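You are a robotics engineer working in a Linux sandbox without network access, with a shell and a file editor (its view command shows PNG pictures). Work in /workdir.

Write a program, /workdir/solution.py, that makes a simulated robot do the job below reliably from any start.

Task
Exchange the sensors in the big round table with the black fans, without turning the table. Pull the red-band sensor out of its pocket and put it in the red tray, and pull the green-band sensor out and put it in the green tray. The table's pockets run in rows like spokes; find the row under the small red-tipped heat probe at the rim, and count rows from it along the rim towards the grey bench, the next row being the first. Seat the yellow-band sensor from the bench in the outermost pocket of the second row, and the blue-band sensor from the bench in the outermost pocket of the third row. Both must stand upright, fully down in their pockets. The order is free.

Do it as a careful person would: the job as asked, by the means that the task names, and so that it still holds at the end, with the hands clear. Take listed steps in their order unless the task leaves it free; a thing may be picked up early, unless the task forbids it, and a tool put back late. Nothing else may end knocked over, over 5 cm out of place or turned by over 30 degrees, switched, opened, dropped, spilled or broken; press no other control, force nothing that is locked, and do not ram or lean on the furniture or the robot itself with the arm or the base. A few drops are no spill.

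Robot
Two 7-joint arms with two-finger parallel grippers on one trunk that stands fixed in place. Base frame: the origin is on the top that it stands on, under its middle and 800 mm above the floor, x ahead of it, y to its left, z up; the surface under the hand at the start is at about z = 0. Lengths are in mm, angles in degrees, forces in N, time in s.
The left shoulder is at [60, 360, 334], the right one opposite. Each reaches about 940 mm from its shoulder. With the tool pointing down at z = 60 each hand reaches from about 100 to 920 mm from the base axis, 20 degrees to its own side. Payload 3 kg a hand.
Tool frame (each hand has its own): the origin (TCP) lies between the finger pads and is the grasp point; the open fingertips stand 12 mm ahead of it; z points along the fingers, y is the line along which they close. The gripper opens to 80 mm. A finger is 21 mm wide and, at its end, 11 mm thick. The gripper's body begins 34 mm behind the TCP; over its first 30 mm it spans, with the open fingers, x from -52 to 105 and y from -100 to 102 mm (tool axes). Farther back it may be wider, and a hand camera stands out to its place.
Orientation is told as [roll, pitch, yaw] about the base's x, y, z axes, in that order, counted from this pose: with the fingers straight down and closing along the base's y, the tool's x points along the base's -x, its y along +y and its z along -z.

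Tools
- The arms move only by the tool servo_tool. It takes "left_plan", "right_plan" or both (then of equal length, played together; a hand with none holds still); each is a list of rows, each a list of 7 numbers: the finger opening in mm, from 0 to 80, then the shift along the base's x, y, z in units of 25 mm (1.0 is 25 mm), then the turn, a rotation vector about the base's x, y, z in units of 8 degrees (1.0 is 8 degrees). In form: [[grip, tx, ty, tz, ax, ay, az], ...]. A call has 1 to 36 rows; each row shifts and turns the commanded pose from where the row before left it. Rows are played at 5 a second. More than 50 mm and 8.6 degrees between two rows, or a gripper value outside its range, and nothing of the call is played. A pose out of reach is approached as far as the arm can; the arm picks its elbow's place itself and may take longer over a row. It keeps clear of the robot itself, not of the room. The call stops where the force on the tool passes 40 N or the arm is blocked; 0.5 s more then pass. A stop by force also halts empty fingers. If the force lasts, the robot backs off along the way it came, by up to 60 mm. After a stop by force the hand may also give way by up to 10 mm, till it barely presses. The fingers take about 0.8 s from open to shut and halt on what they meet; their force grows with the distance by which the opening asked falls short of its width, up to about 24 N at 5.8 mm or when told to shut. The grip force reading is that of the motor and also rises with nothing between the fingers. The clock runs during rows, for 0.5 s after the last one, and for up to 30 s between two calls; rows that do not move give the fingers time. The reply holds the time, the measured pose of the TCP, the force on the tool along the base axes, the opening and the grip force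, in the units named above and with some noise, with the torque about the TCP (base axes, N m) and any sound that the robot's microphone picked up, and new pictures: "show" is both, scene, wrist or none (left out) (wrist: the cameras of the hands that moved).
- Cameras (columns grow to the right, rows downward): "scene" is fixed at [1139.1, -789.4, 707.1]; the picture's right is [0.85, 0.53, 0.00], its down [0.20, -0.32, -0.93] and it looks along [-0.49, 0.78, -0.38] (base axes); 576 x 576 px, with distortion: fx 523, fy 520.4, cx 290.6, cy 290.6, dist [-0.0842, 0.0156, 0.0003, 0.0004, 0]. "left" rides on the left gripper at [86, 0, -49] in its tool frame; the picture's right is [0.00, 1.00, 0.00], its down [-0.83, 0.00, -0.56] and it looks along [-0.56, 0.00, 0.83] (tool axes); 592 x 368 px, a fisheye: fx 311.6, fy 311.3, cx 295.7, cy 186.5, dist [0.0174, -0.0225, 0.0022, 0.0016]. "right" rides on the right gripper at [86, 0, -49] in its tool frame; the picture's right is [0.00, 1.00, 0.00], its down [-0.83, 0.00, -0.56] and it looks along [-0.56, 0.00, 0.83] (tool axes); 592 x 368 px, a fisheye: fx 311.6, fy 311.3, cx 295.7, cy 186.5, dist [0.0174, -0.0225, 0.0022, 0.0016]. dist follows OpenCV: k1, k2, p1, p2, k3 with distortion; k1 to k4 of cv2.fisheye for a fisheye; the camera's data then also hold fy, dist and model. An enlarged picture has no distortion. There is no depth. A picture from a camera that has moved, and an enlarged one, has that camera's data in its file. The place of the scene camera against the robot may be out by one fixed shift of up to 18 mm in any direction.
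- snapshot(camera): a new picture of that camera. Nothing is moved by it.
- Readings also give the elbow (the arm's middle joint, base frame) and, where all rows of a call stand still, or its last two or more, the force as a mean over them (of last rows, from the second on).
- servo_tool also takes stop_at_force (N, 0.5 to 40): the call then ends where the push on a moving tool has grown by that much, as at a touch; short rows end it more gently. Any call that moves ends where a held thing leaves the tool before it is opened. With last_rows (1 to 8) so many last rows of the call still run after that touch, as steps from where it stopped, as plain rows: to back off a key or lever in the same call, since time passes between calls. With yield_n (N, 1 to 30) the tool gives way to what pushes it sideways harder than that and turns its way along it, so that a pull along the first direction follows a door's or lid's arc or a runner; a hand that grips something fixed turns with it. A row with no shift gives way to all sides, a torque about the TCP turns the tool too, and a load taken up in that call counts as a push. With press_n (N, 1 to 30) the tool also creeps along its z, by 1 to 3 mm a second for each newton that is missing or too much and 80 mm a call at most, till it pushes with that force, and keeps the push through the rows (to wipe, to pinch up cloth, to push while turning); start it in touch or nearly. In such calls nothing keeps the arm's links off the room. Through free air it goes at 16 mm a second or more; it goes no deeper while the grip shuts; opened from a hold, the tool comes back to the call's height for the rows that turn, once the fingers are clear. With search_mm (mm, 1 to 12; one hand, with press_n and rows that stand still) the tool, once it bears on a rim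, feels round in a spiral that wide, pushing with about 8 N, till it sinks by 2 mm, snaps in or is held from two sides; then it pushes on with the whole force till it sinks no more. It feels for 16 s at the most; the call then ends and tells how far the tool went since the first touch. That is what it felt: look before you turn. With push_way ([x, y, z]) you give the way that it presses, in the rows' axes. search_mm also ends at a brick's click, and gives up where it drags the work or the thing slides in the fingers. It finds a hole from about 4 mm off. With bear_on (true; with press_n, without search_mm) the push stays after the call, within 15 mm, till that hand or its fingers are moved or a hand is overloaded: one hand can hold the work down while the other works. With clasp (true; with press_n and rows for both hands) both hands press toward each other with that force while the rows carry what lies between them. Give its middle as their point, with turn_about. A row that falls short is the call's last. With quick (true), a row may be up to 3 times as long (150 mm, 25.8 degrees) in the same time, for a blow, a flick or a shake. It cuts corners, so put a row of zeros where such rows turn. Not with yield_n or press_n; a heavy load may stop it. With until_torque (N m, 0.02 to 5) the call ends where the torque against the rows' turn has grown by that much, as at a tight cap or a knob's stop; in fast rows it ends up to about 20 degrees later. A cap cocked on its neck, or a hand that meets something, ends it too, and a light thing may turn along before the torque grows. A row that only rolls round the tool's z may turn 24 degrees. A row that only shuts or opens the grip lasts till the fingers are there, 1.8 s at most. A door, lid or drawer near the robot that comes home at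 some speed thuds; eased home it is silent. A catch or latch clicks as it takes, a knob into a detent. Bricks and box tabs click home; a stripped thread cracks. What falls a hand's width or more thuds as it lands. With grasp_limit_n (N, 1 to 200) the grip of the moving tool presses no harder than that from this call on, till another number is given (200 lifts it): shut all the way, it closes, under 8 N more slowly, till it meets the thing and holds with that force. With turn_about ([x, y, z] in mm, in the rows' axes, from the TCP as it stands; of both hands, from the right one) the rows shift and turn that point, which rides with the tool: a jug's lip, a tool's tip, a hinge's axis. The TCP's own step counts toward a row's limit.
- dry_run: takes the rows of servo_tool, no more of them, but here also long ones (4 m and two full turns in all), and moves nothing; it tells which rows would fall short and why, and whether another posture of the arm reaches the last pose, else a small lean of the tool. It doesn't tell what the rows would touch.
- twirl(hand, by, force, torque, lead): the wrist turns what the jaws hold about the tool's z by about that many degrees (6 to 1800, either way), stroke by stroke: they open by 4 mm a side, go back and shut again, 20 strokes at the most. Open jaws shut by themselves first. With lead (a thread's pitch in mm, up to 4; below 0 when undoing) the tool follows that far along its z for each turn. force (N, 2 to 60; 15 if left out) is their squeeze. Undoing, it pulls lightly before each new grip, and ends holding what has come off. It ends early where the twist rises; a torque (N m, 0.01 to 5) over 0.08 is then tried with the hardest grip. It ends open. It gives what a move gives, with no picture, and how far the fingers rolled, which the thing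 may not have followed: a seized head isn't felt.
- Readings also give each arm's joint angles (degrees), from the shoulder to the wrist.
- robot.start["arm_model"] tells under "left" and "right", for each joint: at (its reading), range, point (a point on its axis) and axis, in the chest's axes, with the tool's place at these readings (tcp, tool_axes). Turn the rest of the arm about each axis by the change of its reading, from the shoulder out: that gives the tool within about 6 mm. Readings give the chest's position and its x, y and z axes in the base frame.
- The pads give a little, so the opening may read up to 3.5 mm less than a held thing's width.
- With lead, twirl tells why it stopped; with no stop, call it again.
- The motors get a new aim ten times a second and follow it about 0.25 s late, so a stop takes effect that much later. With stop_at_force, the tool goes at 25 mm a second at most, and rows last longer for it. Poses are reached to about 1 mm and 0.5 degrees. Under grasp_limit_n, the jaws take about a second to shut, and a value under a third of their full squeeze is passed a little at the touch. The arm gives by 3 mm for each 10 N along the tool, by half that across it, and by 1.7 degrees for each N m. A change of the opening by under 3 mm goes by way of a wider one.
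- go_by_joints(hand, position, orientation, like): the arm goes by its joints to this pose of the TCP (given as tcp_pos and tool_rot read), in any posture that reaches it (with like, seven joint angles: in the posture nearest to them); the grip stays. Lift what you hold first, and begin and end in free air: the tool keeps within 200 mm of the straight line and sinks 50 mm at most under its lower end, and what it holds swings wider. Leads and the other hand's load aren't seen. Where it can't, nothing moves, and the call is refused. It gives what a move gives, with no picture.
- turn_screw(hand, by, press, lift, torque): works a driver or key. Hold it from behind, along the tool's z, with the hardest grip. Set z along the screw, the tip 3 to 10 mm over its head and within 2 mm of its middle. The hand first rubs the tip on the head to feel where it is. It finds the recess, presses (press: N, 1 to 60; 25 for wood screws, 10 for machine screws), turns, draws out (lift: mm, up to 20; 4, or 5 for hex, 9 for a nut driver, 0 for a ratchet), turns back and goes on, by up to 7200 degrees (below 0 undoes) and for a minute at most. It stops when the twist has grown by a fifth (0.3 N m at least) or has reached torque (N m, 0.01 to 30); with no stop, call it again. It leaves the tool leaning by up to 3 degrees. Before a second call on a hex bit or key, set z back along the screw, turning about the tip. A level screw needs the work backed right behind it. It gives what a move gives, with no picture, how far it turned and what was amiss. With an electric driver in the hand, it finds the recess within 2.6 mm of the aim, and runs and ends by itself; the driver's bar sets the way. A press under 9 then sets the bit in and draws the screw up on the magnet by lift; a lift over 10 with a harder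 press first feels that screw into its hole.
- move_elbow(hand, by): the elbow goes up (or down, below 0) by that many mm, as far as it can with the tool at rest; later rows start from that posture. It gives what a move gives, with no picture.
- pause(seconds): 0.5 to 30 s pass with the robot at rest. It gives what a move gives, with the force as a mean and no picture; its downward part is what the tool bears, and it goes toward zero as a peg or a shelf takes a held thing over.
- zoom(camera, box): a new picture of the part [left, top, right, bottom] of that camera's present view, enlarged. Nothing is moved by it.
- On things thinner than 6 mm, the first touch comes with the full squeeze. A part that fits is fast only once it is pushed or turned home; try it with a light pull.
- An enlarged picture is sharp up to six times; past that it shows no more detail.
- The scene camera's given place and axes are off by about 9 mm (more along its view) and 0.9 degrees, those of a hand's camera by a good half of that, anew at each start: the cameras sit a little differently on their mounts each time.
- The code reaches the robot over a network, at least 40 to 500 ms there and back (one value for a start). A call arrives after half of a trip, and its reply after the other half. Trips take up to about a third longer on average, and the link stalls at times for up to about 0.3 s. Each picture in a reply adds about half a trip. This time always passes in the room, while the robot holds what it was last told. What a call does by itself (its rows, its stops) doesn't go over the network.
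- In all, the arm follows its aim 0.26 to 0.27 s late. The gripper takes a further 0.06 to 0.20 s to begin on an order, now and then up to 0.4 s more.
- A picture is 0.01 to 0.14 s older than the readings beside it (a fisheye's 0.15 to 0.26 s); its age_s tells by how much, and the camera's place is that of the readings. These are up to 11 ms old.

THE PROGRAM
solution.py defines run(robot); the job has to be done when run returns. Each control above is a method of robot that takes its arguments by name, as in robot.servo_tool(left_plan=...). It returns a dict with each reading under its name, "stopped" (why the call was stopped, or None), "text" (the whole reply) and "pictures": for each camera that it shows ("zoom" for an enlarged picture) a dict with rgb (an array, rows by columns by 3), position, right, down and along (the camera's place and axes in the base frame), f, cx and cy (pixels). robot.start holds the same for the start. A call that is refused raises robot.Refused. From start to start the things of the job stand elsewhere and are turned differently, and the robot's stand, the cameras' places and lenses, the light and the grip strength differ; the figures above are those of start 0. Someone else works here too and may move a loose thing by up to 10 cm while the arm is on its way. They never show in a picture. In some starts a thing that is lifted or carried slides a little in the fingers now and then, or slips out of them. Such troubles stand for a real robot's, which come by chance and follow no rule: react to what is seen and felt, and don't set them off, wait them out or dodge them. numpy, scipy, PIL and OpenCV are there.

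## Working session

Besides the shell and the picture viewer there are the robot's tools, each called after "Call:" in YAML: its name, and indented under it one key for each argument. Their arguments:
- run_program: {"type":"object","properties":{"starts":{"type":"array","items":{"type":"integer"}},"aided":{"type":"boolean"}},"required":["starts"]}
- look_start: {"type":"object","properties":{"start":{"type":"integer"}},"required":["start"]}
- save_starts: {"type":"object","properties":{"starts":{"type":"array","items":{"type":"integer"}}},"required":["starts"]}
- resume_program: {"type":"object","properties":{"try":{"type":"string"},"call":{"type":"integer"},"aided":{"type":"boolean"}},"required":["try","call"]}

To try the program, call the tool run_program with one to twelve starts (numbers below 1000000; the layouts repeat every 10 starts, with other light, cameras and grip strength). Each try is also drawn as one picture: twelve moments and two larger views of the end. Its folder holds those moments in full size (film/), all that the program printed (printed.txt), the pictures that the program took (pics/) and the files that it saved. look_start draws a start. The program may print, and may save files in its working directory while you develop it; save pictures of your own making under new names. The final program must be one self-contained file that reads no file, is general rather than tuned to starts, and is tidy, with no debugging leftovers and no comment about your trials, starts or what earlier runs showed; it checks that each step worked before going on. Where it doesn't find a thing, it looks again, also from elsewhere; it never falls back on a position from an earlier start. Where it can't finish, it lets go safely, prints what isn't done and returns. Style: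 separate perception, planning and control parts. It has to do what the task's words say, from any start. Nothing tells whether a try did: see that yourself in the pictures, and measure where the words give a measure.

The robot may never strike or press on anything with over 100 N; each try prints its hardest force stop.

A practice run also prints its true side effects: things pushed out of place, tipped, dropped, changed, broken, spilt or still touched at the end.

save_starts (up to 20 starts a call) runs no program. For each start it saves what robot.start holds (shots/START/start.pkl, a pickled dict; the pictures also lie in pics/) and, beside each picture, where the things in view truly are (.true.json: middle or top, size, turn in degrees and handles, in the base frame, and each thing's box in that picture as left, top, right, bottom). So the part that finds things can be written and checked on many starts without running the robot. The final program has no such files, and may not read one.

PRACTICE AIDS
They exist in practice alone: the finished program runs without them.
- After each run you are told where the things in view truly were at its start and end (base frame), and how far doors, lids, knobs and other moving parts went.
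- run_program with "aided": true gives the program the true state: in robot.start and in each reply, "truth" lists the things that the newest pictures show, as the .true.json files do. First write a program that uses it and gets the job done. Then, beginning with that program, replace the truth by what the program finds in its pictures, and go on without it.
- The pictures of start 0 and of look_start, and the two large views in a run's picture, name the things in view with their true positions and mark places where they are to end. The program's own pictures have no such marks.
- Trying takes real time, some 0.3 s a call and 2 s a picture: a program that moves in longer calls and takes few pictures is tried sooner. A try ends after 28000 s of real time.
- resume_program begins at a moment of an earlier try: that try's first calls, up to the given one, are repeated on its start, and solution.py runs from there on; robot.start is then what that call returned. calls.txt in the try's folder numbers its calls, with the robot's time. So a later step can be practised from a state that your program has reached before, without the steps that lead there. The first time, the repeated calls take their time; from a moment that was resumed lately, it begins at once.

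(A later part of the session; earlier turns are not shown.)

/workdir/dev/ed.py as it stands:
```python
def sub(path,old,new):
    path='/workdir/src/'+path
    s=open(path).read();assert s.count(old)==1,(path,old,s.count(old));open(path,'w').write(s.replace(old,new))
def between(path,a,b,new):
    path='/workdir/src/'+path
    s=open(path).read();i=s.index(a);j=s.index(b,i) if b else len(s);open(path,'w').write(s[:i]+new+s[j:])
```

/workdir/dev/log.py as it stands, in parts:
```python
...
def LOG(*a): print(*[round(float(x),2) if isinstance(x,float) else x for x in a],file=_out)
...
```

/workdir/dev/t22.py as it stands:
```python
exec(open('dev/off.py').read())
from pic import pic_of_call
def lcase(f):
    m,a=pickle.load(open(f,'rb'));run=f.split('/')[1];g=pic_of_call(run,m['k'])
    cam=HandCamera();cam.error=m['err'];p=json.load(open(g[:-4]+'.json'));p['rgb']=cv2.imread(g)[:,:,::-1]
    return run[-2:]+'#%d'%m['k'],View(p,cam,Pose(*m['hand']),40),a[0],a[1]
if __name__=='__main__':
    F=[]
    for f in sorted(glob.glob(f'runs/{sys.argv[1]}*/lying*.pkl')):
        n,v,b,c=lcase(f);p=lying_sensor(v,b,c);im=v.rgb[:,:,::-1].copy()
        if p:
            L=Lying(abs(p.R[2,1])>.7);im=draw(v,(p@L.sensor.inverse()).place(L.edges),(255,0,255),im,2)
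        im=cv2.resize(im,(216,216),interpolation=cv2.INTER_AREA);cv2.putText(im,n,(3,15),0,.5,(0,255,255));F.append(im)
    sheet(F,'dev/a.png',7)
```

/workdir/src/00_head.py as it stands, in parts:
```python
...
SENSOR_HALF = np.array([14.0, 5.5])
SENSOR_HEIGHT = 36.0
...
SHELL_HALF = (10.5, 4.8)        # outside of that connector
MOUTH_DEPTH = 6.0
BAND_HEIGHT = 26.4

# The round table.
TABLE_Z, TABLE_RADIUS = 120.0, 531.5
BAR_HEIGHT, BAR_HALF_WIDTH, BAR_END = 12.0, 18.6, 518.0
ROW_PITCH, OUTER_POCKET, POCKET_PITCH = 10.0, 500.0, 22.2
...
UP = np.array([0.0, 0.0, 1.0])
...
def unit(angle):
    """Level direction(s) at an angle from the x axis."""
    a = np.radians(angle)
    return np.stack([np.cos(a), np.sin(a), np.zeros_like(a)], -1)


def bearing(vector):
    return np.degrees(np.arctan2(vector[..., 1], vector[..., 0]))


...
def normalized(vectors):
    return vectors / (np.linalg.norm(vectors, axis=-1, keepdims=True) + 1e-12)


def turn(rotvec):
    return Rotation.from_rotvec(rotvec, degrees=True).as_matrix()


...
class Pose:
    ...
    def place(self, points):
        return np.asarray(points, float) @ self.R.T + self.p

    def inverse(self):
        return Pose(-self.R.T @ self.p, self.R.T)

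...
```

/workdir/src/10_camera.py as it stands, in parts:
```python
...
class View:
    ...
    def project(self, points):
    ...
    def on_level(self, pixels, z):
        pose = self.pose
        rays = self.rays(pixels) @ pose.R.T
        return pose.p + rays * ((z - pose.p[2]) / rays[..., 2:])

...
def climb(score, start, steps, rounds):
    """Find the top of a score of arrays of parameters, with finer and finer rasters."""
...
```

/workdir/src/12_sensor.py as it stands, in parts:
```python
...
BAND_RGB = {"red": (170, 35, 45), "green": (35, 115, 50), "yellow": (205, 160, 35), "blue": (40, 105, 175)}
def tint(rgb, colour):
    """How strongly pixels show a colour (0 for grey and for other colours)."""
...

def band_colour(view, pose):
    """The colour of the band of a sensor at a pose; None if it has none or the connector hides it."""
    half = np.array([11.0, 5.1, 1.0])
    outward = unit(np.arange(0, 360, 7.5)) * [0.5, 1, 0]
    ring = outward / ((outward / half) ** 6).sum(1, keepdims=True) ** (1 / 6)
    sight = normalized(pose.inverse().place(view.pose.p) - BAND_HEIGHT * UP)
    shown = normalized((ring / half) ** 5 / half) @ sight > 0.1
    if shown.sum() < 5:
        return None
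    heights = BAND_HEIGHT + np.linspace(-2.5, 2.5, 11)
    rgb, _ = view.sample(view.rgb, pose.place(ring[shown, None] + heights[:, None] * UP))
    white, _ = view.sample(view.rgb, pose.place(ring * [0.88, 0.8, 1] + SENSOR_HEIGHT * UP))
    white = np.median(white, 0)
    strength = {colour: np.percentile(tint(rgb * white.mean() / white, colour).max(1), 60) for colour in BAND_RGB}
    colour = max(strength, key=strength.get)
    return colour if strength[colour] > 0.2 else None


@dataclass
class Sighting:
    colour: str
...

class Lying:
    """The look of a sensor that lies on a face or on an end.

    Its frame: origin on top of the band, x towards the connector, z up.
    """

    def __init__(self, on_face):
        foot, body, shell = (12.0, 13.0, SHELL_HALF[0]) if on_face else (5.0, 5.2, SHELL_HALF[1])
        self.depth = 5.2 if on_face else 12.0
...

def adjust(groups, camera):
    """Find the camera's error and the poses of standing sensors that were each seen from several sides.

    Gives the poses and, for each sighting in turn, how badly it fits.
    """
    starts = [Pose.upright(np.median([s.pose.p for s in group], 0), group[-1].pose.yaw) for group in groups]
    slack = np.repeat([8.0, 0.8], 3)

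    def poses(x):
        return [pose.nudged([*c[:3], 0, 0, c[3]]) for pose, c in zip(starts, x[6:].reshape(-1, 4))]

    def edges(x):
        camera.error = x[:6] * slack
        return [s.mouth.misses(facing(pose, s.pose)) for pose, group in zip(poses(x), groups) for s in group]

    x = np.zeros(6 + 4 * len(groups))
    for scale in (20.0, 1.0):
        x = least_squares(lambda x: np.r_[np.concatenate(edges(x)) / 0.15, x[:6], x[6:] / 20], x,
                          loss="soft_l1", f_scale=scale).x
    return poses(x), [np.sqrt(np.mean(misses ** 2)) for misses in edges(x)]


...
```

View /workdir/dev/a.png

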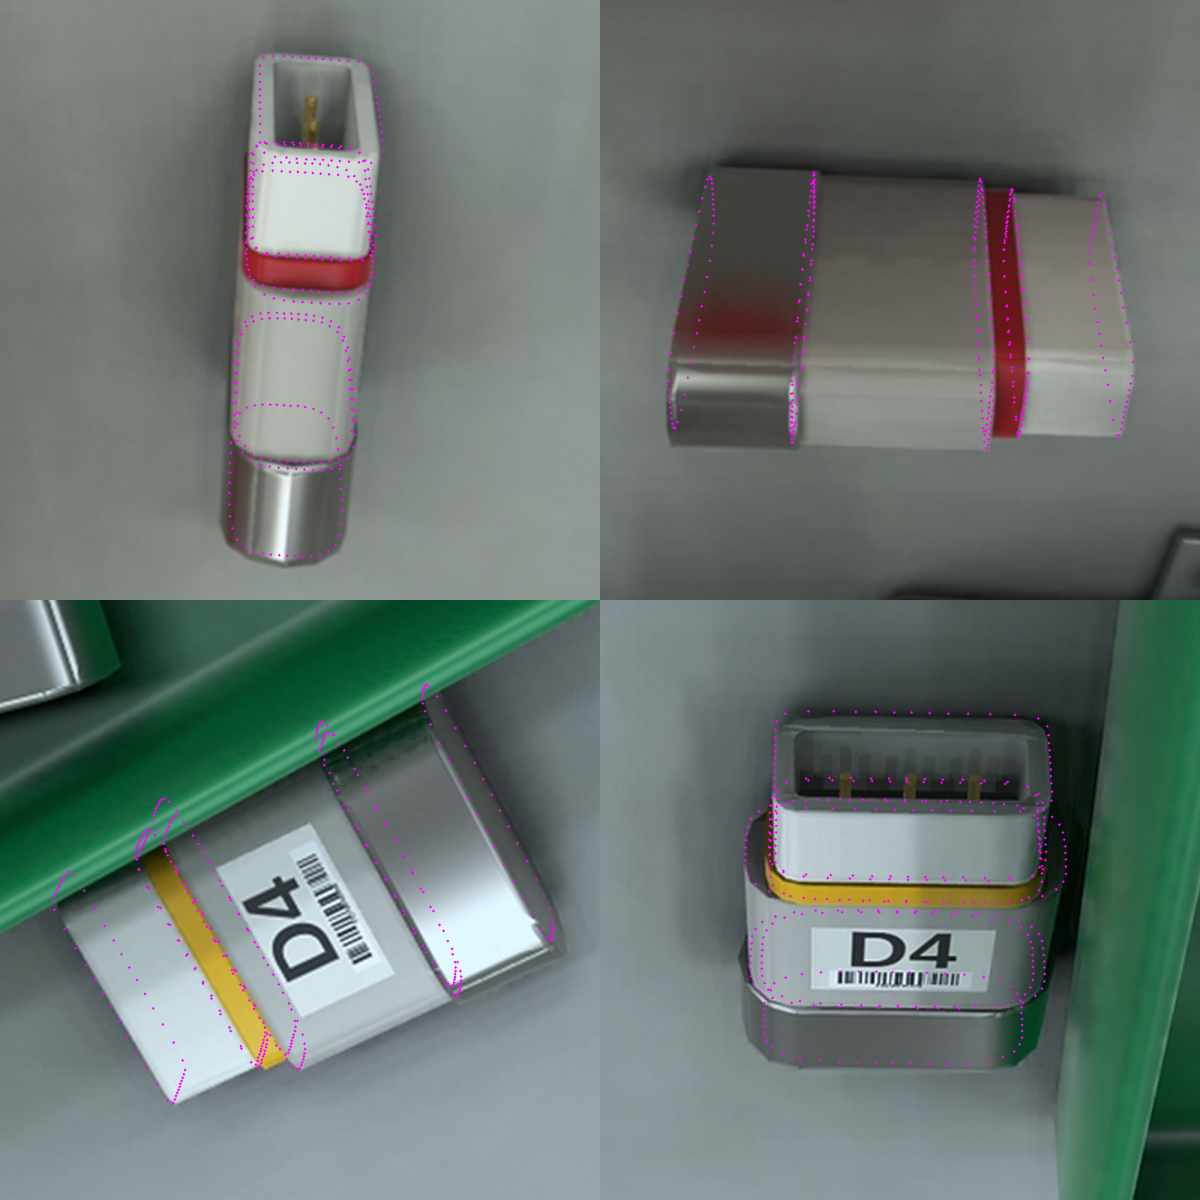

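```bash
cd /workdir && python - <<'EOF'
import sys;sys.path.insert(0,'dev')
from ed import *
sub('00_head.py','''BAND_HEIGHT = 26.4
''','''BAND_HEIGHT = 26.4
# Its parts from the bottom up: lower and upper end, half sizes, and how square the outline is.
FOOT, BODY = (0.0, 9.7, SENSOR_HALF, 3.2), (9.7, 25.0, (13.4, 5.2), 3.6)
BAND, SHELL = (25.2, 27.6, (11.0, 5.1), 6.0), (27.6, SENSOR_HEIGHT, SHELL_HALF, 10.0)
''')
between('12_sensor.py','def band_colour(','@dataclass\nclass Sighting','''def outline(part):
    """Points round a part of a sensor, at height 0, and the directions that they face."""
    half, power = np.r_[part[2], 1.0], part[3]
    outward = unit(np.arange(0, 360, 9.0)) * half
    points = outward / (np.abs(outward / half) ** power).sum(1, keepdims=True) ** (1 / power)
    return points, normalized(np.sign(points) * np.abs(points / half) ** (power - 1) / half)


def band_colour(view, pose):
    """The colour of the band of a sensor at a pose; None if it has none or the connector hides it."""
    ring, normals = outline(BAND)
    shown = normals @ normalized(pose.inverse().place(view.pose.p) - BAND_HEIGHT * UP) > 0.1
    if shown.sum() < 5:
        return None
    heights = BAND_HEIGHT + np.linspace(-2.5, 2.5, 11)
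    rgb, _ = view.sample(view.rgb, pose.place(ring[shown, None] + heights[:, None] * UP))
    white, _ = view.sample(view.rgb, pose.place(ring * [0.88, 0.8, 1] + SENSOR_HEIGHT * UP))
    white = np.median(white, 0)
    strength = {colour: np.percentile(tint(rgb * white.mean() / white, colour).max(1), 60) for colour in BAND_RGB}
    colour = max(strength, key=strength.get)
    return colour if strength[colour] > 0.2 else None


''')
between('12_sensor.py','class Lying:','def adjust(','''class Likeness:
    """How much an enlarged view looks like a sensor at given poses, by its band and its edges; 1 at the most."""

    def __init__(self, view, colour):
        self.view = view
        self.brightness = np.log(view.grey + 10) / 0.15
        self.strength = tint(cv2.GaussianBlur(view.rgb, (0, 0), 1.5), colour) / 0.3

    def __call__(self, places, axes):
        """For the origins and axes of many poses."""
        def sample(image, points):
            return self.view.sample(image, places[:, None] + points @ axes.transpose(0, 2, 1))[0]

        def step(points, across):
            return np.tanh(np.abs(sample(self.brightness, points + across) - sample(self.brightness, points - across)))

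        def mean_round(part, values):
            ring, normals = outline(part)
            weights = np.maximum(sight @ normals.T - 0.15, 0) * np.linalg.norm(np.gradient(ring, axis=0), axis=1)
            return (values(ring) * weights).sum(1) / (weights.sum(1) + 1.0)

        def flanks(part, heights):
            ring = outline(part)[0]
            points = ring[(aside @ ring.T).argmax(-1)]
            return np.concatenate([points + z * UP for z in heights], 1), np.tile(aside, (1, len(heights), 1))

        def band(ring):
            on, below, above = (sample(self.strength, ring + (BAND_HEIGHT + z) * UP) for z in (0, -3.2, 3.2))
            return np.tanh(on - np.maximum(below, above))

        sight = normalized(np.einsum("nij,ni->nj", axes, self.view.pose.p - places) - SENSOR_HEIGHT / 2 * UP)
        aside = normalized(np.cross(sight, UP))[:, None] * [[1], [-1]]
        ends, out = flanks(BAND, [BAND_HEIGHT])
        band_ends = np.tanh(sample(self.strength, ends - 1.2 * out) - sample(self.strength, ends + 1.2 * out)).mean(1)
        seams = [mean_round(part, lambda ring: step(ring + z * UP, 0.8 * UP))
                 for part, z in ((FOOT, FOOT[0]), (FOOT, FOOT[1]), (SHELL, SHELL[1]))]
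        sides = [step(points, 0.8 * out).mean(1) for points, out in
                 (flanks(part, np.linspace(part[0] + 1.5, part[1] - 1.5, 4)) for part in (FOOT, BODY, SHELL))]
        return 0.3 * mean_round(BAND, band) + 0.1 * band_ends + 0.3 * np.mean(seams, 0) + 0.3 * np.mean(sides, 0)


def lying_sensor(view, band, colour, level, headings=range(0, 360, 6)):
    """The pose of a sensor that lies on a level or on a bar, with its band near a point, or None."""
    likeness, fits = Likeness(view, colour), []
    shifts = np.arange(-6, 6.1, 1.5)
    raster = np.array(list(itertools.product(shifts, shifts, headings)))
    for (roll, half), under in itertools.product(zip((0, 90), SENSOR_HALF), (level, level + BAR_HEIGHT)):
        if -12 < band[2] - under - half < 20:
            middle, rest = view.on_level(view.project(band), under + half), turn([0, 90, 0]) @ turn(roll * UP)

            def poses(trials):
                axes = turn(trials[:, 2:] * UP) @ rest
                return middle + trials * [1, 1, 0] - BAND_HEIGHT * axes[..., 2], axes

            start = raster[likeness(*poses(raster)).argmax()]
            best, fit = climb(lambda trials: likeness(*poses(trials)), start, [0.7, 0.7, 2.5], 3)
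            fits.append((fit, Pose(*(part[0] for part in poses(best[None])))))
    fit, pose = max(fits, key=lambda pair: pair[0], default=(0.0, None))
    LOG(np.array([f[0] for f in fits]))
    return pose if fit > 0.6 else None


''')
EOF
cat > dev/t37.py <<'EOF'
exec(open('dev/t22.py').read().split('if __name')[0])
import re
fs=sorted(sum((glob.glob(f'runs/{a}*/lying*.pkl') for a in sys.argv[2:]),[]),key=lambda f:(f.split('/')[1],int(re.findall(r'\d+',f)[-1])))
for f in fs:
    run=f.split('/')[1];k=re.findall(r'\d+',f)[-1]
    old=[l for l in open(f'runs/{run}/log.txt') if f'#{k} lying' in l][0].split(']',1)[1].strip()
    if (old=='None')!=(sys.argv[1]=='neg'): continue
    n,v,b,c=lcase(f);t=time.time();S=[];LOG=S.append
    p=lying_sensor(v,b,c,120. if np.hypot(b[0]-1293,b[1]-676)<560 else 0.)
    if len(S[0]) and (sys.argv[1]!='neg' or S[0].max()>0.45): print(n,c,b.round(),S[0],p and (p.place(18*UP).round(1),round(bearing(p.R[:,2]),1)),round(time.time()-t,1))
EOF
(OMP_NUM_THREADS=1 python dev/t37.py pos 011 012_start51 012_start56 013_start58 > /tmp/a.txt 2>&1 & OMP_NUM_THREADS=1 python dev/t37.py pos 012_start52 013_start53 >/tmp/b.txt 2>&1; wait); cat /tmp/a.txt; head -70 /tmp/b.txt
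```

```text
41#158 yellow [587. 357.   6.] [0.67 0.89 0.86] (array([592.1, 364.1,   5.5]), np.float64(-122.5)) 1.4
41#165 yellow [585. 358.  11.] [0.42 0.82 0.67] (array([592.5, 365.2,   5.5]), np.float64(-118.1)) 1.2
41#168 yellow [588. 358.  11.] [0.33 0.43 0.37] None 1.2
41#181 yellow [591. 341.   4.] [0.63 0.92] (array([595.7, 346.6,   5.5]), np.float64(-135.1)) 0.8
41#261 yellow [588. 339.   5.] [0.64 0.82] (array([594.6, 345.9,   5.5]), np.float64(-135.5)) 0.8
41#284 yellow [590. 340.   4.] [0.71 0.93] (array([595.2, 346.5,   5.5]), np.float64(-133.2)) 0.8
42#158 yellow [436.  35.  20.] [0.77 0.71 0.45 0.42] (array([434.1,  43.6,  14. ]), np.float64(-57.1)) 1.5
42#213 yellow [439.  38.  20.] [0.84 0.73 0.47 0.47] (array([433.6,  43.6,  14. ]), np.float64(-57.5)) 1.9
42#239 yellow [437.  38.  16.] [0.9  0.82 0.58 0.56] (array([433.7,  44.3,  14. ]), np.float64(-57.7)) 2.1
44#168 yellow [625. 212.   8.] [0.78 0.94 0.89] (array([627.7, 219.7,   5.5]), np.float64(-96.6)) 1.7
44#177 yellow [629. 211.  11.] [0.39 0.82 0.61] (array([627.9, 220.3,   5.5]), np.float64(-94.4)) 1.8
44#180 yellow [626. 213.  11.] [0.36 0.47 0.42] None 1.5
44#189 yellow [626. 213.  11.] [0.38 0.8  0.61] (array([627. , 220.3,   5.5]), np.float64(-96.0)) 1.8
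44#192 yellow [626. 213.  11.] [0.37 0.48 0.45] None 1.9
46#155 yellow [558. 259.   6.] [0.75 0.93 0.88] (array([550.1, 258. ,   5.5]), np.float64(7.9)) 2.3
46#160 yellow [560. 257.  11.] [0.55 0.85 0.73] (array([550. , 257.4,   5.5]), np.float64(10.1)) 1.8
46#163 yellow [559. 259.  11.] [0.4  0.78 0.58] (array([549.5, 257.5,   5.5]), np.float64(7.6)) 1.4
46#207 yellow [474.  19.  25.] [0.72 0.71 0.85 0.91] (array([479.6,  13.9,  17.5]), np.float64(126.6)) 2.0
46#214 yellow [476.  20.  25.] [0.44 0.43 0.66 0.81] (array([481.6,   8.5,  17.5]), np.float64(126.4)) 2.9
46#217 yellow [475.  17.  25.] [0.46 0.45 0.44 0.46] None 2.8
51#247 yellow [575. 308.   8.] [0.68 0.84 0.79] (array([577.1, 317.2,   5.5]), np.float64(-101.4)) 1.9
51#256 yellow [576. 309.  11.] [0.41 0.8  0.61] (array([577.8, 317.6,   5.5]), np.float64(-97.9)) 2.1
51#259 yellow [575. 310.  11.] [0.31 0.41 0.32] None 1.9
56#150 yellow [554. 260.   6.] [0.77 0.94 0.89] (array([545.9, 260.7,   5.5]), np.float64(-4.8)) 1.8
56#155 yellow [554. 258.  11.] [0.39 0.73 0.59] (array([545.6, 260.5,   5.5]), np.float64(-1.2)) 1.5
56#158 yellow [554. 261.  11.] [0.38 0.42 0.39] None 2.0
56#165 yellow [554. 260.  11.] [0.39 0.74 0.58] (array([546.1, 260.5,   5.5]), np.float64(-0.6)) 1.7
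56#168 yellow [555. 261.  11.] [0.36 0.42 0.4 ] None 1.4
56#175 yellow [554. 259.  11.] [0.39 0.72 0.6 ] (array([545.6, 260.7,   5.5]), np.float64(0.0)) 1.8
56#178 yellow [554. 259.  11.] [0.36 0.41 0.4 ] None 1.7
58#214 yellow [471. 398.   8.] [0.65 0.92 0.88] (array([464.1, 396.4,   5.5]), np.float64(6.6)) 2.0
58#219 yellow [472. 397.  11.] [0.35 0.73 0.6 ] (array([463.6, 395.4,   5.5]), np.float64(7.0)) 1.4
58#222 yellow [471. 397.  11.] [0.37 0.4  0.3 ] None 1.2
52#164 yellow [400.  34.  10.] [0.74 0.85 0.83] (array([401.2,  42.5,   5.5]), np.float64(-92.3)) 1.3
52#219 yellow [400.  34.   9.] [0.79 0.87 0.83] (array([400.5,  41.7,   5.5]), np.float64(-91.9)) 1.2
52#242 yellow [400.  35.  10.] [0.7  0.92 0.87] (array([401.1,  42.6,   5.5]), np.float64(-93.5)) 1.2
52#249 yellow [401.  34.  11.] [0.42 0.79 0.62] (array([401.2,  42.7,   5.5]), np.float64(-90.0)) 1.2
52#252 yellow [401.  35.  11.] [0.37 0.47 0.43] None 1.2
52#258 yellow [400.  35.  11.] [0.39 0.78 0.66] (array([401.9,  42.2,   5.5]), np.float64(-96.6)) 1.2
52#265 yellow [401.  34.  11.] [0.43 0.77 0.66] (array([400.3,  42.9,   5.5]), np.float64(-95.0)) 1.4
52#268 yellow [400.  35.  11.] [0.4  0.46 0.42] None 1.6
52#276 yellow [400.  35.  11.] [0.78 0.94 0.83] (array([399.9,  42.6,   5.5]), np.float64(-91.2)) 2.2
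52#279 yellow [400.  34.  11.] [0.73 0.94 0.79] (array([400. ,  42.2,   5.5]), np.float64(-91.2)) 1.7
52#289 yellow [401.  34.  11.] [0.43 0.8  0.61] (array([401.2,  42.6,   5.5]), np.float64(-90.0)) 1.6
52#292 yellow [400.  35.  11.] [0.38 0.46 0.43] None 1.6
52#298 yellow [400.  35.  11.] [0.38 0.77 0.63] (array([400.8,  42. ,   5.5]), np.float64(-94.8)) 1.7
52#305 yellow [401.  34.  11.] [0.44 0.78 0.65] (array([400. ,  43. ,   5.5]), np.float64(-93.5)) 1.5
52#308 yellow [400.  35.  11.] [0.38 0.45 0.43] None 2.3
52#314 yellow [400.  35.  11.] [0.43 0.77 0.63] (array([400.8,  41.8,   5.5]), np.float64(-95.4)) 1.9
52#321 yellow [401.  34.  11.] [0.46 0.77 0.65] (array([400.3,  42.9,   5.5]), np.float64(-94.8)) 1.5
52#324 yellow [400.  35.  11.] [0.39 0.46 0.43] None 2.0
52#333 yellow [400.  35.  11.] [0.49 0.8  0.62] (array([401.4,  43. ,   5.5]), np.float64(-91.2)) 2.1
52#336 yellow [400.  35.  11.] [0.38 0.45 0.42] None 2.3
52#342 yellow [400.  35.  11.] [0.41 0.76 0.64] (array([401.1,  42.2,   5.5]), np.float64(-96.6)) 2.3
52#349 yellow [401.  34.  11.] [0.45 0.78 0.64] (array([400.6,  43. ,   5.5]), np.float64(-96.0)) 1.9
52#352 yellow [400.  35.  11.] [0.4  0.46 0.42] None 1.7
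52#358 yellow [400.  35.  11.] [0.43 0.77 0.63] (array([401.2,  42. ,   5.5]), np.float64(-95.0)) 1.6
52#365 yellow [401.  34.  11.] [0.44 0.78 0.66] (array([400.4,  43.3,   5.5]), np.float64(-95.4)) 1.7
52#368 yellow [400.  35.  11.] [0.39 0.43 0.41] None 1.6
53#120 red [481. 125.  18.] [0.86 0.82 0.48 0.48] (array([471.9, 124.1,  14. ]), np.float64(3.5)) 2.4
53#124 red [480. 124.  26.] [0.74 0.56 0.61] (array([471.3, 124. ,  14. ]), np.float64(-6.0)) 1.8
53#127 red [480. 123.  26.] [0.42 0.5  0.53] None 1.7
53#133 red [479. 131.  26.] [0.87 0.67 0.68] (array([471.9, 123.7,  14. ]), np.float64(4.1)) 2.1
53#137 red [480. 130.  26.] [0.81 0.66 0.44] (array([471.5, 124.3,  14. ]), np.float64(2.2)) 1.6
53#141 red [480. 125.  26.] [0.86 0.67 0.62] (array([471.7, 124.1,  14. ]), np.float64(2.8)) 1.3
53#144 red [480. 124.  26.] [0.45 0.49 0.53] None 1.2
53#152 red [479. 131.  26.] [0.87 0.68 0.62] (array([472. , 124.1,  14. ]), np.float64(5.4)) 1.2
53#157 red [478. 130.  26.] [0.49 0.44 0.45] None 1.3
53#161 red [480. 125.  26.] [0.87 0.68 0.62] (array([471.8, 123.7,  14. ]), np.float64(2.8)) 1.5
53#164 red [480. 123.  26.] [0.44 0.5  0.54] None 1.2
53#170 red [479. 131.  26.] [0.87 0.67 0.68] (array([471.9, 123.8,  14. ]), np.float64(4.1)) 1.3
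53#175 red [479. 130.  26.] [0.82 0.66 0.45] (array([471.6, 124.2,  14. ]), np.float64(2.2)) 1.4
53#179 red [480. 125.  26.] [0.88 0.69 0.62] (array([471.7, 123.7,  14. ]), np.float64(4.4)) 1.8
53#186 red [479. 129.  26.] [0.79 0.63 0.44] (array([471.8, 124.1,  14. ]), np.float64(1.0)) 1.3
53#190 red [480. 125.  26.] [0.88 0.68 0.62] (array([471.8, 123.7,  14. ]), np.float64(4.4)) 1.3
53#193 red [480. 123.  26.] [0.45 0.5  0.53] None 1.2
53#199 red [479. 131.  26.] [0.87 0.67 0.67] (array([471.6, 123.8,  14. ]), np.float64(4.1)) 1.2
53#203 red [479. 130.  26.] [0.81 0.67 0.45] (array([471.6, 124.1,  14. ]), np.float64(1.6)) 1.3
53#207 red [480. 125.  26.] [0.87 0.68 0.62] (array([471.5, 124. ,  14. ]), np.float64(2.8)) 1.2
53#210 red [480. 123.  26.] [0.45 0.48 0.53] None 1.2
53#388 red [479. 131.  26.] [0.87 0.67 0.69] (array([471.9, 124. ,  14. ]), np.float64(4.8)) 1.2
53#393 red [479. 130.  26.] [0.81 0.67 0.45] (array([471.4, 124.4,  14. ]), np.float64(2.9)) 1.2
53#397 red [480. 125.  26.] [0.87 0.69 0.63] (array([471.6, 123.8,  14. ]), np.float64(2.8)) 1.2
53#402 red [479. 129.  26.] [0.8  0.65 0.45] (array([471.6, 124.3,  14. ]), np.float64(2.5)) 1.2
53#407 red [480. 126.  26.] [0.88 0.69 0.62] (array([471.8, 123.8,  14. ]), np.float64(4.4)) 1.2
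53#412 red [480. 129.  26.] [0.8  0.64 0.44] (array([471.4, 124.8,  14. ]), np.float64(1.9)) 1.2
53#416 red [480. 126.  26.] [0.87 0.69 0.63] (array([471.9, 123.7,  14. ]), np.float64(4.4)) 1.1
53#422 red [480. 129.  26.] [0.81 0.63 0.45] (array([471.2, 124.4,  14. ]), np.float64(2.5)) 1.4
53#426 red [480. 125.  26.] [0.87 0.67 0.62] (array([471.8, 123.6,  14. ]), np.float64(4.4)) 1.5
53#431 red [479. 129.  26.] [0.8  0.66 0.44] (array([471.7, 124.2,  14. ]), np.float64(2.5)) 1.5
53#436 red [480. 125.  26.] [0.87 0.58 0.63] (array([472., 124.,  14.]), np.float64(2.8)) 1.2
53#440 red [480. 130.  26.] [0.8  0.65 0.43] (array([471.5, 124.5,  14. ]), np.float64(1.9)) 1.2
53#445 red [480. 126.  26.] [0.88 0.69 0.63] (array([471.9, 123.8,  14. ]), np.float64(4.4)) 1.2
53#450 red [479. 129.  26.] [0.78 0.64 0.44] (array([472. , 124.4,  14. ]), np.float64(5.1)) 1.3
53#454 red [480. 125.  26.] [0.88 0.68 0.63] (array([472. , 123.7,  14. ]), np.float64(4.4)) 1.8
53#460 red [480. 129.  26.] [0.8  0.65 0.44] (array([471.5, 124.4,  14. ]), np.float64(1.9)) 1.1
53#465 red [480. 125.  26.] [0.87 0.68 0.63] (array([471.6, 124. ,  14. ]), np.float64(2.8)) 1.6
53#470 red [479. 130.  26.] [0.8  0.65 0.44] (array([471.5, 124.2,  14. ]), np.float64(1.9)) 1.6
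53#474 red [480. 125.  26.] [0.86 0.68 0.62] (array([471.9, 124. ,  14. ]), np.float64(2.8)) 1.3
53#478 red [480. 133.  26.] [0.87 0.67 0.68] (array([471.9, 124.2,  14. ]), np.float64(4.1)) 1.2
53#598 red [479. 130.  26.] [0.81 0.67 0.45] (array([471.6, 124.3,  14. ]), np.float64(2.2)) 1.2
53#603 red [480. 125.  26.] [0.88 0.68 0.62] (array([471.8, 123.8,  14. ]), np.float64(4.4)) 1.5
53#606 red [480. 123.  26.] [0.45 0.5  0.53] None 1.3
```

```bash
cd /workdir && python - <<'EOF'
import sys;sys.path.insert(0,'dev')
from ed import *
between('12_sensor.py','def lying_sensor(','def adjust(','''def lying_sensor(view, band, colour, level, headings=range(0, 360, 6)):
    """The pose of a sensor that lies on a level or on a bar, with its band's middle near a point, or None."""
    likeness, fits = Likeness(view, colour), []
    shifts = np.arange(-6, 6.1, 1.5)
    raster = np.array(list(itertools.product(shifts, shifts, headings)))
    for (roll, half), raised in itertools.product(zip((0, 90), SENSOR_HALF), (0.0, BAR_HEIGHT)):
        if abs(level + raised + half - band[2]) < 15:
            middle = view.on_level(view.project(band), level + raised + half)
            rest = turn([0, 90, 0]) @ turn(roll * UP)

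            def poses(trials):
                axes = turn(trials[:, 2:] * UP) @ rest
                return middle + trials * [1, 1, 0] - BAND_HEIGHT * axes[..., 2], axes

            start = raster[likeness(*poses(raster)).argmax()]
            best, fit = climb(lambda trials: likeness(*poses(trials)), start, [0.7, 0.7, 2.5], 3)
            fits.append((fit - 0.04 * bool(raised), Pose(*(part[0] for part in poses(best[None])))))
    fit, pose = max(fits, key=lambda pair: pair[0], default=(0.0, None))
    LOG(np.array([f[0] for f in fits]))
    return pose if fit > 0.66 else None


''')
EOF
sed -i "s/^    p=lying_sensor(v,b,c,/    b=b-[0,0,{10.7:5.2,26.0:12}.get(round(b[2],1),4)]\n    p=lying_sensor(v,b,c,/" dev/t37.py
(OMP_NUM_THREADS=1 python dev/t37.py pos 011 012_start51 012_start56 013_start58 012_start52 013_start53 > /tmp/a.txt 2>&1 & OMP_NUM_THREADS=1 python dev/t37.py neg 011 012 013 >/tmp/b.txt 2>&1; wait); sed 's/np.float64//;s/array//' /tmp/a.txt | awk 'NR<42 || (NR>58 && NR<68) || /None/ || /yellow/ && NR>70'; echo; sed 's/np.float64//;s/array//' /tmp/b.txt
```

```text
41#158 yellow [587. 357.   2.] [0.68 0.89] (([592.1, 364.1,   5.5]), (-122.9)) 0.9
41#165 yellow [585. 358.   6.] [0.52 0.82 0.64] (([592.5, 365.1,   5.5]), (-117.5)) 1.2
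41#168 yellow [588. 358.   6.] [0.4  0.76 0.48] (([592.6, 365.5,   5.5]), (-122.5)) 1.1
41#181 yellow [591. 341.  -0.] [0.62 0.92] (([595.8, 346.7,   5.5]), (-135.1)) 0.8
41#261 yellow [588. 339.   1.] [0.64 0.82] (([594.5, 345.9,   5.5]), (-136.1)) 0.8
41#284 yellow [590. 340.   0.] [0.7  0.93] (([595.3, 346.5,   5.5]), (-133.2)) 0.9
42#158 yellow [436.  35.  16.] [0.77 0.67 0.43 0.36] (([433.6,  44.2,  14. ]), (-58.4)) 1.7
42#213 yellow [439.  38.  16.] [0.83 0.7  0.47 0.43] (([433.6,  43.6,  14. ]), (-57.5)) 1.5
42#239 yellow [437.  38.  12.] [0.9  0.78 0.56 0.49] (([433.8,  44.1,  14. ]), (-57.1)) 2.5
44#168 yellow [625. 212.   4.] [0.76 0.94 0.85] (([627.7, 219.7,   5.5]), (-96.6)) 1.8
44#177 yellow [629. 211.   6.] [0.54 0.8  0.55] (([627. , 220.7,   5.5]), (-98.5)) 2.2
44#180 yellow [626. 213.   6.] [0.34 0.72 0.47] (([627.8, 221. ,   5.5]), (-98.9)) 2.1
44#189 yellow [626. 213.   6.] [0.39 0.8  0.57] (([627.2, 220.3,   5.5]), (-96.3)) 2.0
44#192 yellow [626. 213.   6.] [0.39 0.76 0.48] (([628.2, 221.8,   5.5]), (-94.4)) 2.0
46#155 yellow [558. 259.   2.] [0.74 0.93] (([550.1, 258. ,   5.5]), (7.2)) 1.1
46#160 yellow [560. 257.   6.] [0.58 0.85 0.69] (([549.6, 257.2,   5.5]), (10.1)) 1.6
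46#163 yellow [559. 259.   6.] [0.52 0.78 0.53] (([549.3, 257.7,   5.5]), (8.3)) 1.5
46#207 yellow [474.  19.  21.] [0.7  0.7  0.87] (([479.6,  13.9,  17.5]), (126.6)) 1.4
46#214 yellow [476.  20.  21.] [0.53 0.51 0.78] (([481.5,   8.4,  17.5]), (126.3)) 1.4
46#217 yellow [475.  17.  21.] [0.43 0.41 0.63] None 1.8
51#247 yellow [575. 308.   4.] [0.64 0.84 0.75] (([577.2, 317.1,   5.5]), (-101.4)) 2.2
51#256 yellow [576. 309.   5.] [0.53 0.81 0.56] (([576.5, 317.7,   5.5]), (-103.2)) 1.8
51#259 yellow [575. 310.   6.] [0.3  0.72 0.43] (([578.4, 318. ,   5.5]), (-99.1)) 1.7
52#164 yellow [400.  34.   6.] [0.73 0.87 0.79] (([400.8,  42.2,   5.5]), (-94.8)) 1.3
52#219 yellow [400.  34.   5.] [0.78 0.87 0.79] (([400.4,  41.9,   5.5]), (-92.9)) 1.7
52#242 yellow [400.  35.   6.] [0.72 0.92 0.83] (([400.6,  42.7,   5.5]), (-91.6)) 1.8
52#249 yellow [401.  34.   5.] [0.62 0.79 0.58] (([401.3,  42.8,   5.5]), (-89.4)) 2.6
52#252 yellow [401.  35.   6.] [0.38 0.74 0.51] (([400.3,  43.2,   5.5]), (-93.8)) 1.9
52#258 yellow [400.  35.   6.] [0.61 0.76 0.61] (([401.6,  42.7,   5.5]), (-91.0)) 1.7
52#265 yellow [401.  34.   6.] [0.44 0.78 0.62] (([400. ,  42.7,   5.5]), (-93.8)) 1.9
52#268 yellow [400.  35.   6.] [0.42 0.73 0.5 ] (([400.1,  43.5,   5.5]), (-92.9)) 1.5
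52#276 yellow [400.  35.   6.] [0.78 0.94 0.81] (([400. ,  42.3,   5.5]), (-91.9)) 2.2
52#279 yellow [400.  34.   5.] [0.72 0.94 0.75] (([400.2,  42.4,   5.5]), (-90.0)) 2.0
52#289 yellow [401.  34.   6.] [0.46 0.8  0.61] (([400.7,  43.2,   5.5]), (-89.4)) 1.7
52#292 yellow [400.  35.   6.] [0.42 0.74 0.5 ] (([400.1,  43.1,   5.5]), (-92.3)) 1.4
52#298 yellow [400.  35.   6.] [0.37 0.77 0.59] (([400.8,  42.2,   5.5]), (-95.0)) 1.3
52#305 yellow [401.  34.   6.] [0.63 0.78 0.61] (([400.1,  43.3,   5.5]), (-94.4)) 1.4
52#308 yellow [400.  35.   6.] [0.42 0.73 0.47] (([400.3,  43. ,   5.5]), (-94.8)) 1.4
52#314 yellow [400.  35.   6.] [0.38 0.77 0.59] (([400.8,  41.9,   5.5]), (-96.0)) 2.1
52#321 yellow [401.  34.   6.] [0.62 0.78 0.61] (([400.5,  42.9,   5.5]), (-95.4)) 1.5
52#324 yellow [400.  35.   6.] [0.4  0.74 0.51] (([400.9,  43.5,   5.5]), (-94.4)) 1.8
56#158 yellow [554. 261.   6.] [0.4  0.66 0.43] None 1.4
56#178 yellow [554. 259.   6.] [0.38 0.6  0.42] None 2.1
53#127 red [480. 123.  14.] [0.87 0.51 0.62 0.78] (([471.7, 123.4,  14. ]), (3.7)) 2.5
53#133 red [479. 131.  14.] [0.87 0.63 0.74 0.64] (([471.9, 123.8,  14. ]), (4.1)) 2.7
53#137 red [480. 130.  14.] [0.81 0.62 0.42 0.4 ] (([471.4, 124.4,  14. ]), (2.5)) 2.5
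53#141 red [480. 125.  14.] [0.87 0.64 0.67 0.61] (([471.8, 123.9,  14. ]), (4.1)) 2.2
53#144 red [480. 124.  14.] [0.86 0.5  0.63 0.76] (([471.9, 123.9,  14. ]), (3.7)) 2.4
53#152 red [479. 131.  14.] [0.87 0.64 0.66 0.58] (([472. , 124.1,  14. ]), (5.4)) 2.5
53#157 red [478. 130.  14.] [0.81 0.6  0.42 0.41] (([471.6, 124.1,  14. ]), (2.5)) 2.1
53#161 red [480. 125.  14.] [0.88 0.64 0.67 0.62] (([471.9, 123.8,  14. ]), (4.1)) 2.0
53#164 red [480. 123.  14.] [0.87 0.5  0.62 0.77] (([472. , 123.5,  14. ]), (2.5)) 2.3
58#214 yellow [471. 398.   4.] [0.7  0.92 0.84] (([464.2, 396.4,   5.5]), (6.6)) 1.2
58#219 yellow [472. 397.   5.] [0.4  0.73 0.54] (([463.5, 395.5,   5.5]), (7.2)) 1.4
58#222 yellow [471. 397.   6.] [0.33 0.67 0.36] (([463.4, 396.5,   5.5]), (9.1)) 1.2

54#195 yellow [315. 448.   8.] [0.42 0.49 0.44] None 1.1
54#202 yellow [628. 190.   3.] [0.41 0.47 0.42] None 1.3
54#245 yellow [935. 397. 112.] [0.48] None 0.6
54#337 yellow [316. 424.   9.] [0.39 0.47 0.43] None 1.9
54#343 yellow [628. 189.   2.] [0.42 0.47] None 1.5
54#377 yellow [538. 108.  14.] [0.45 0.4  0.56 0.47] None 1.9
54#387 yellow [933. 401. 112.] [0.48] None 0.8
54#463 yellow [316. 447.   9.] [0.42 0.48 0.43] None 1.9
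54#470 yellow [628. 188.   0.] [0.41 0.47] None 1.8
53#287 yellow [750. 539. 114.] [0.45] None 0.5
```

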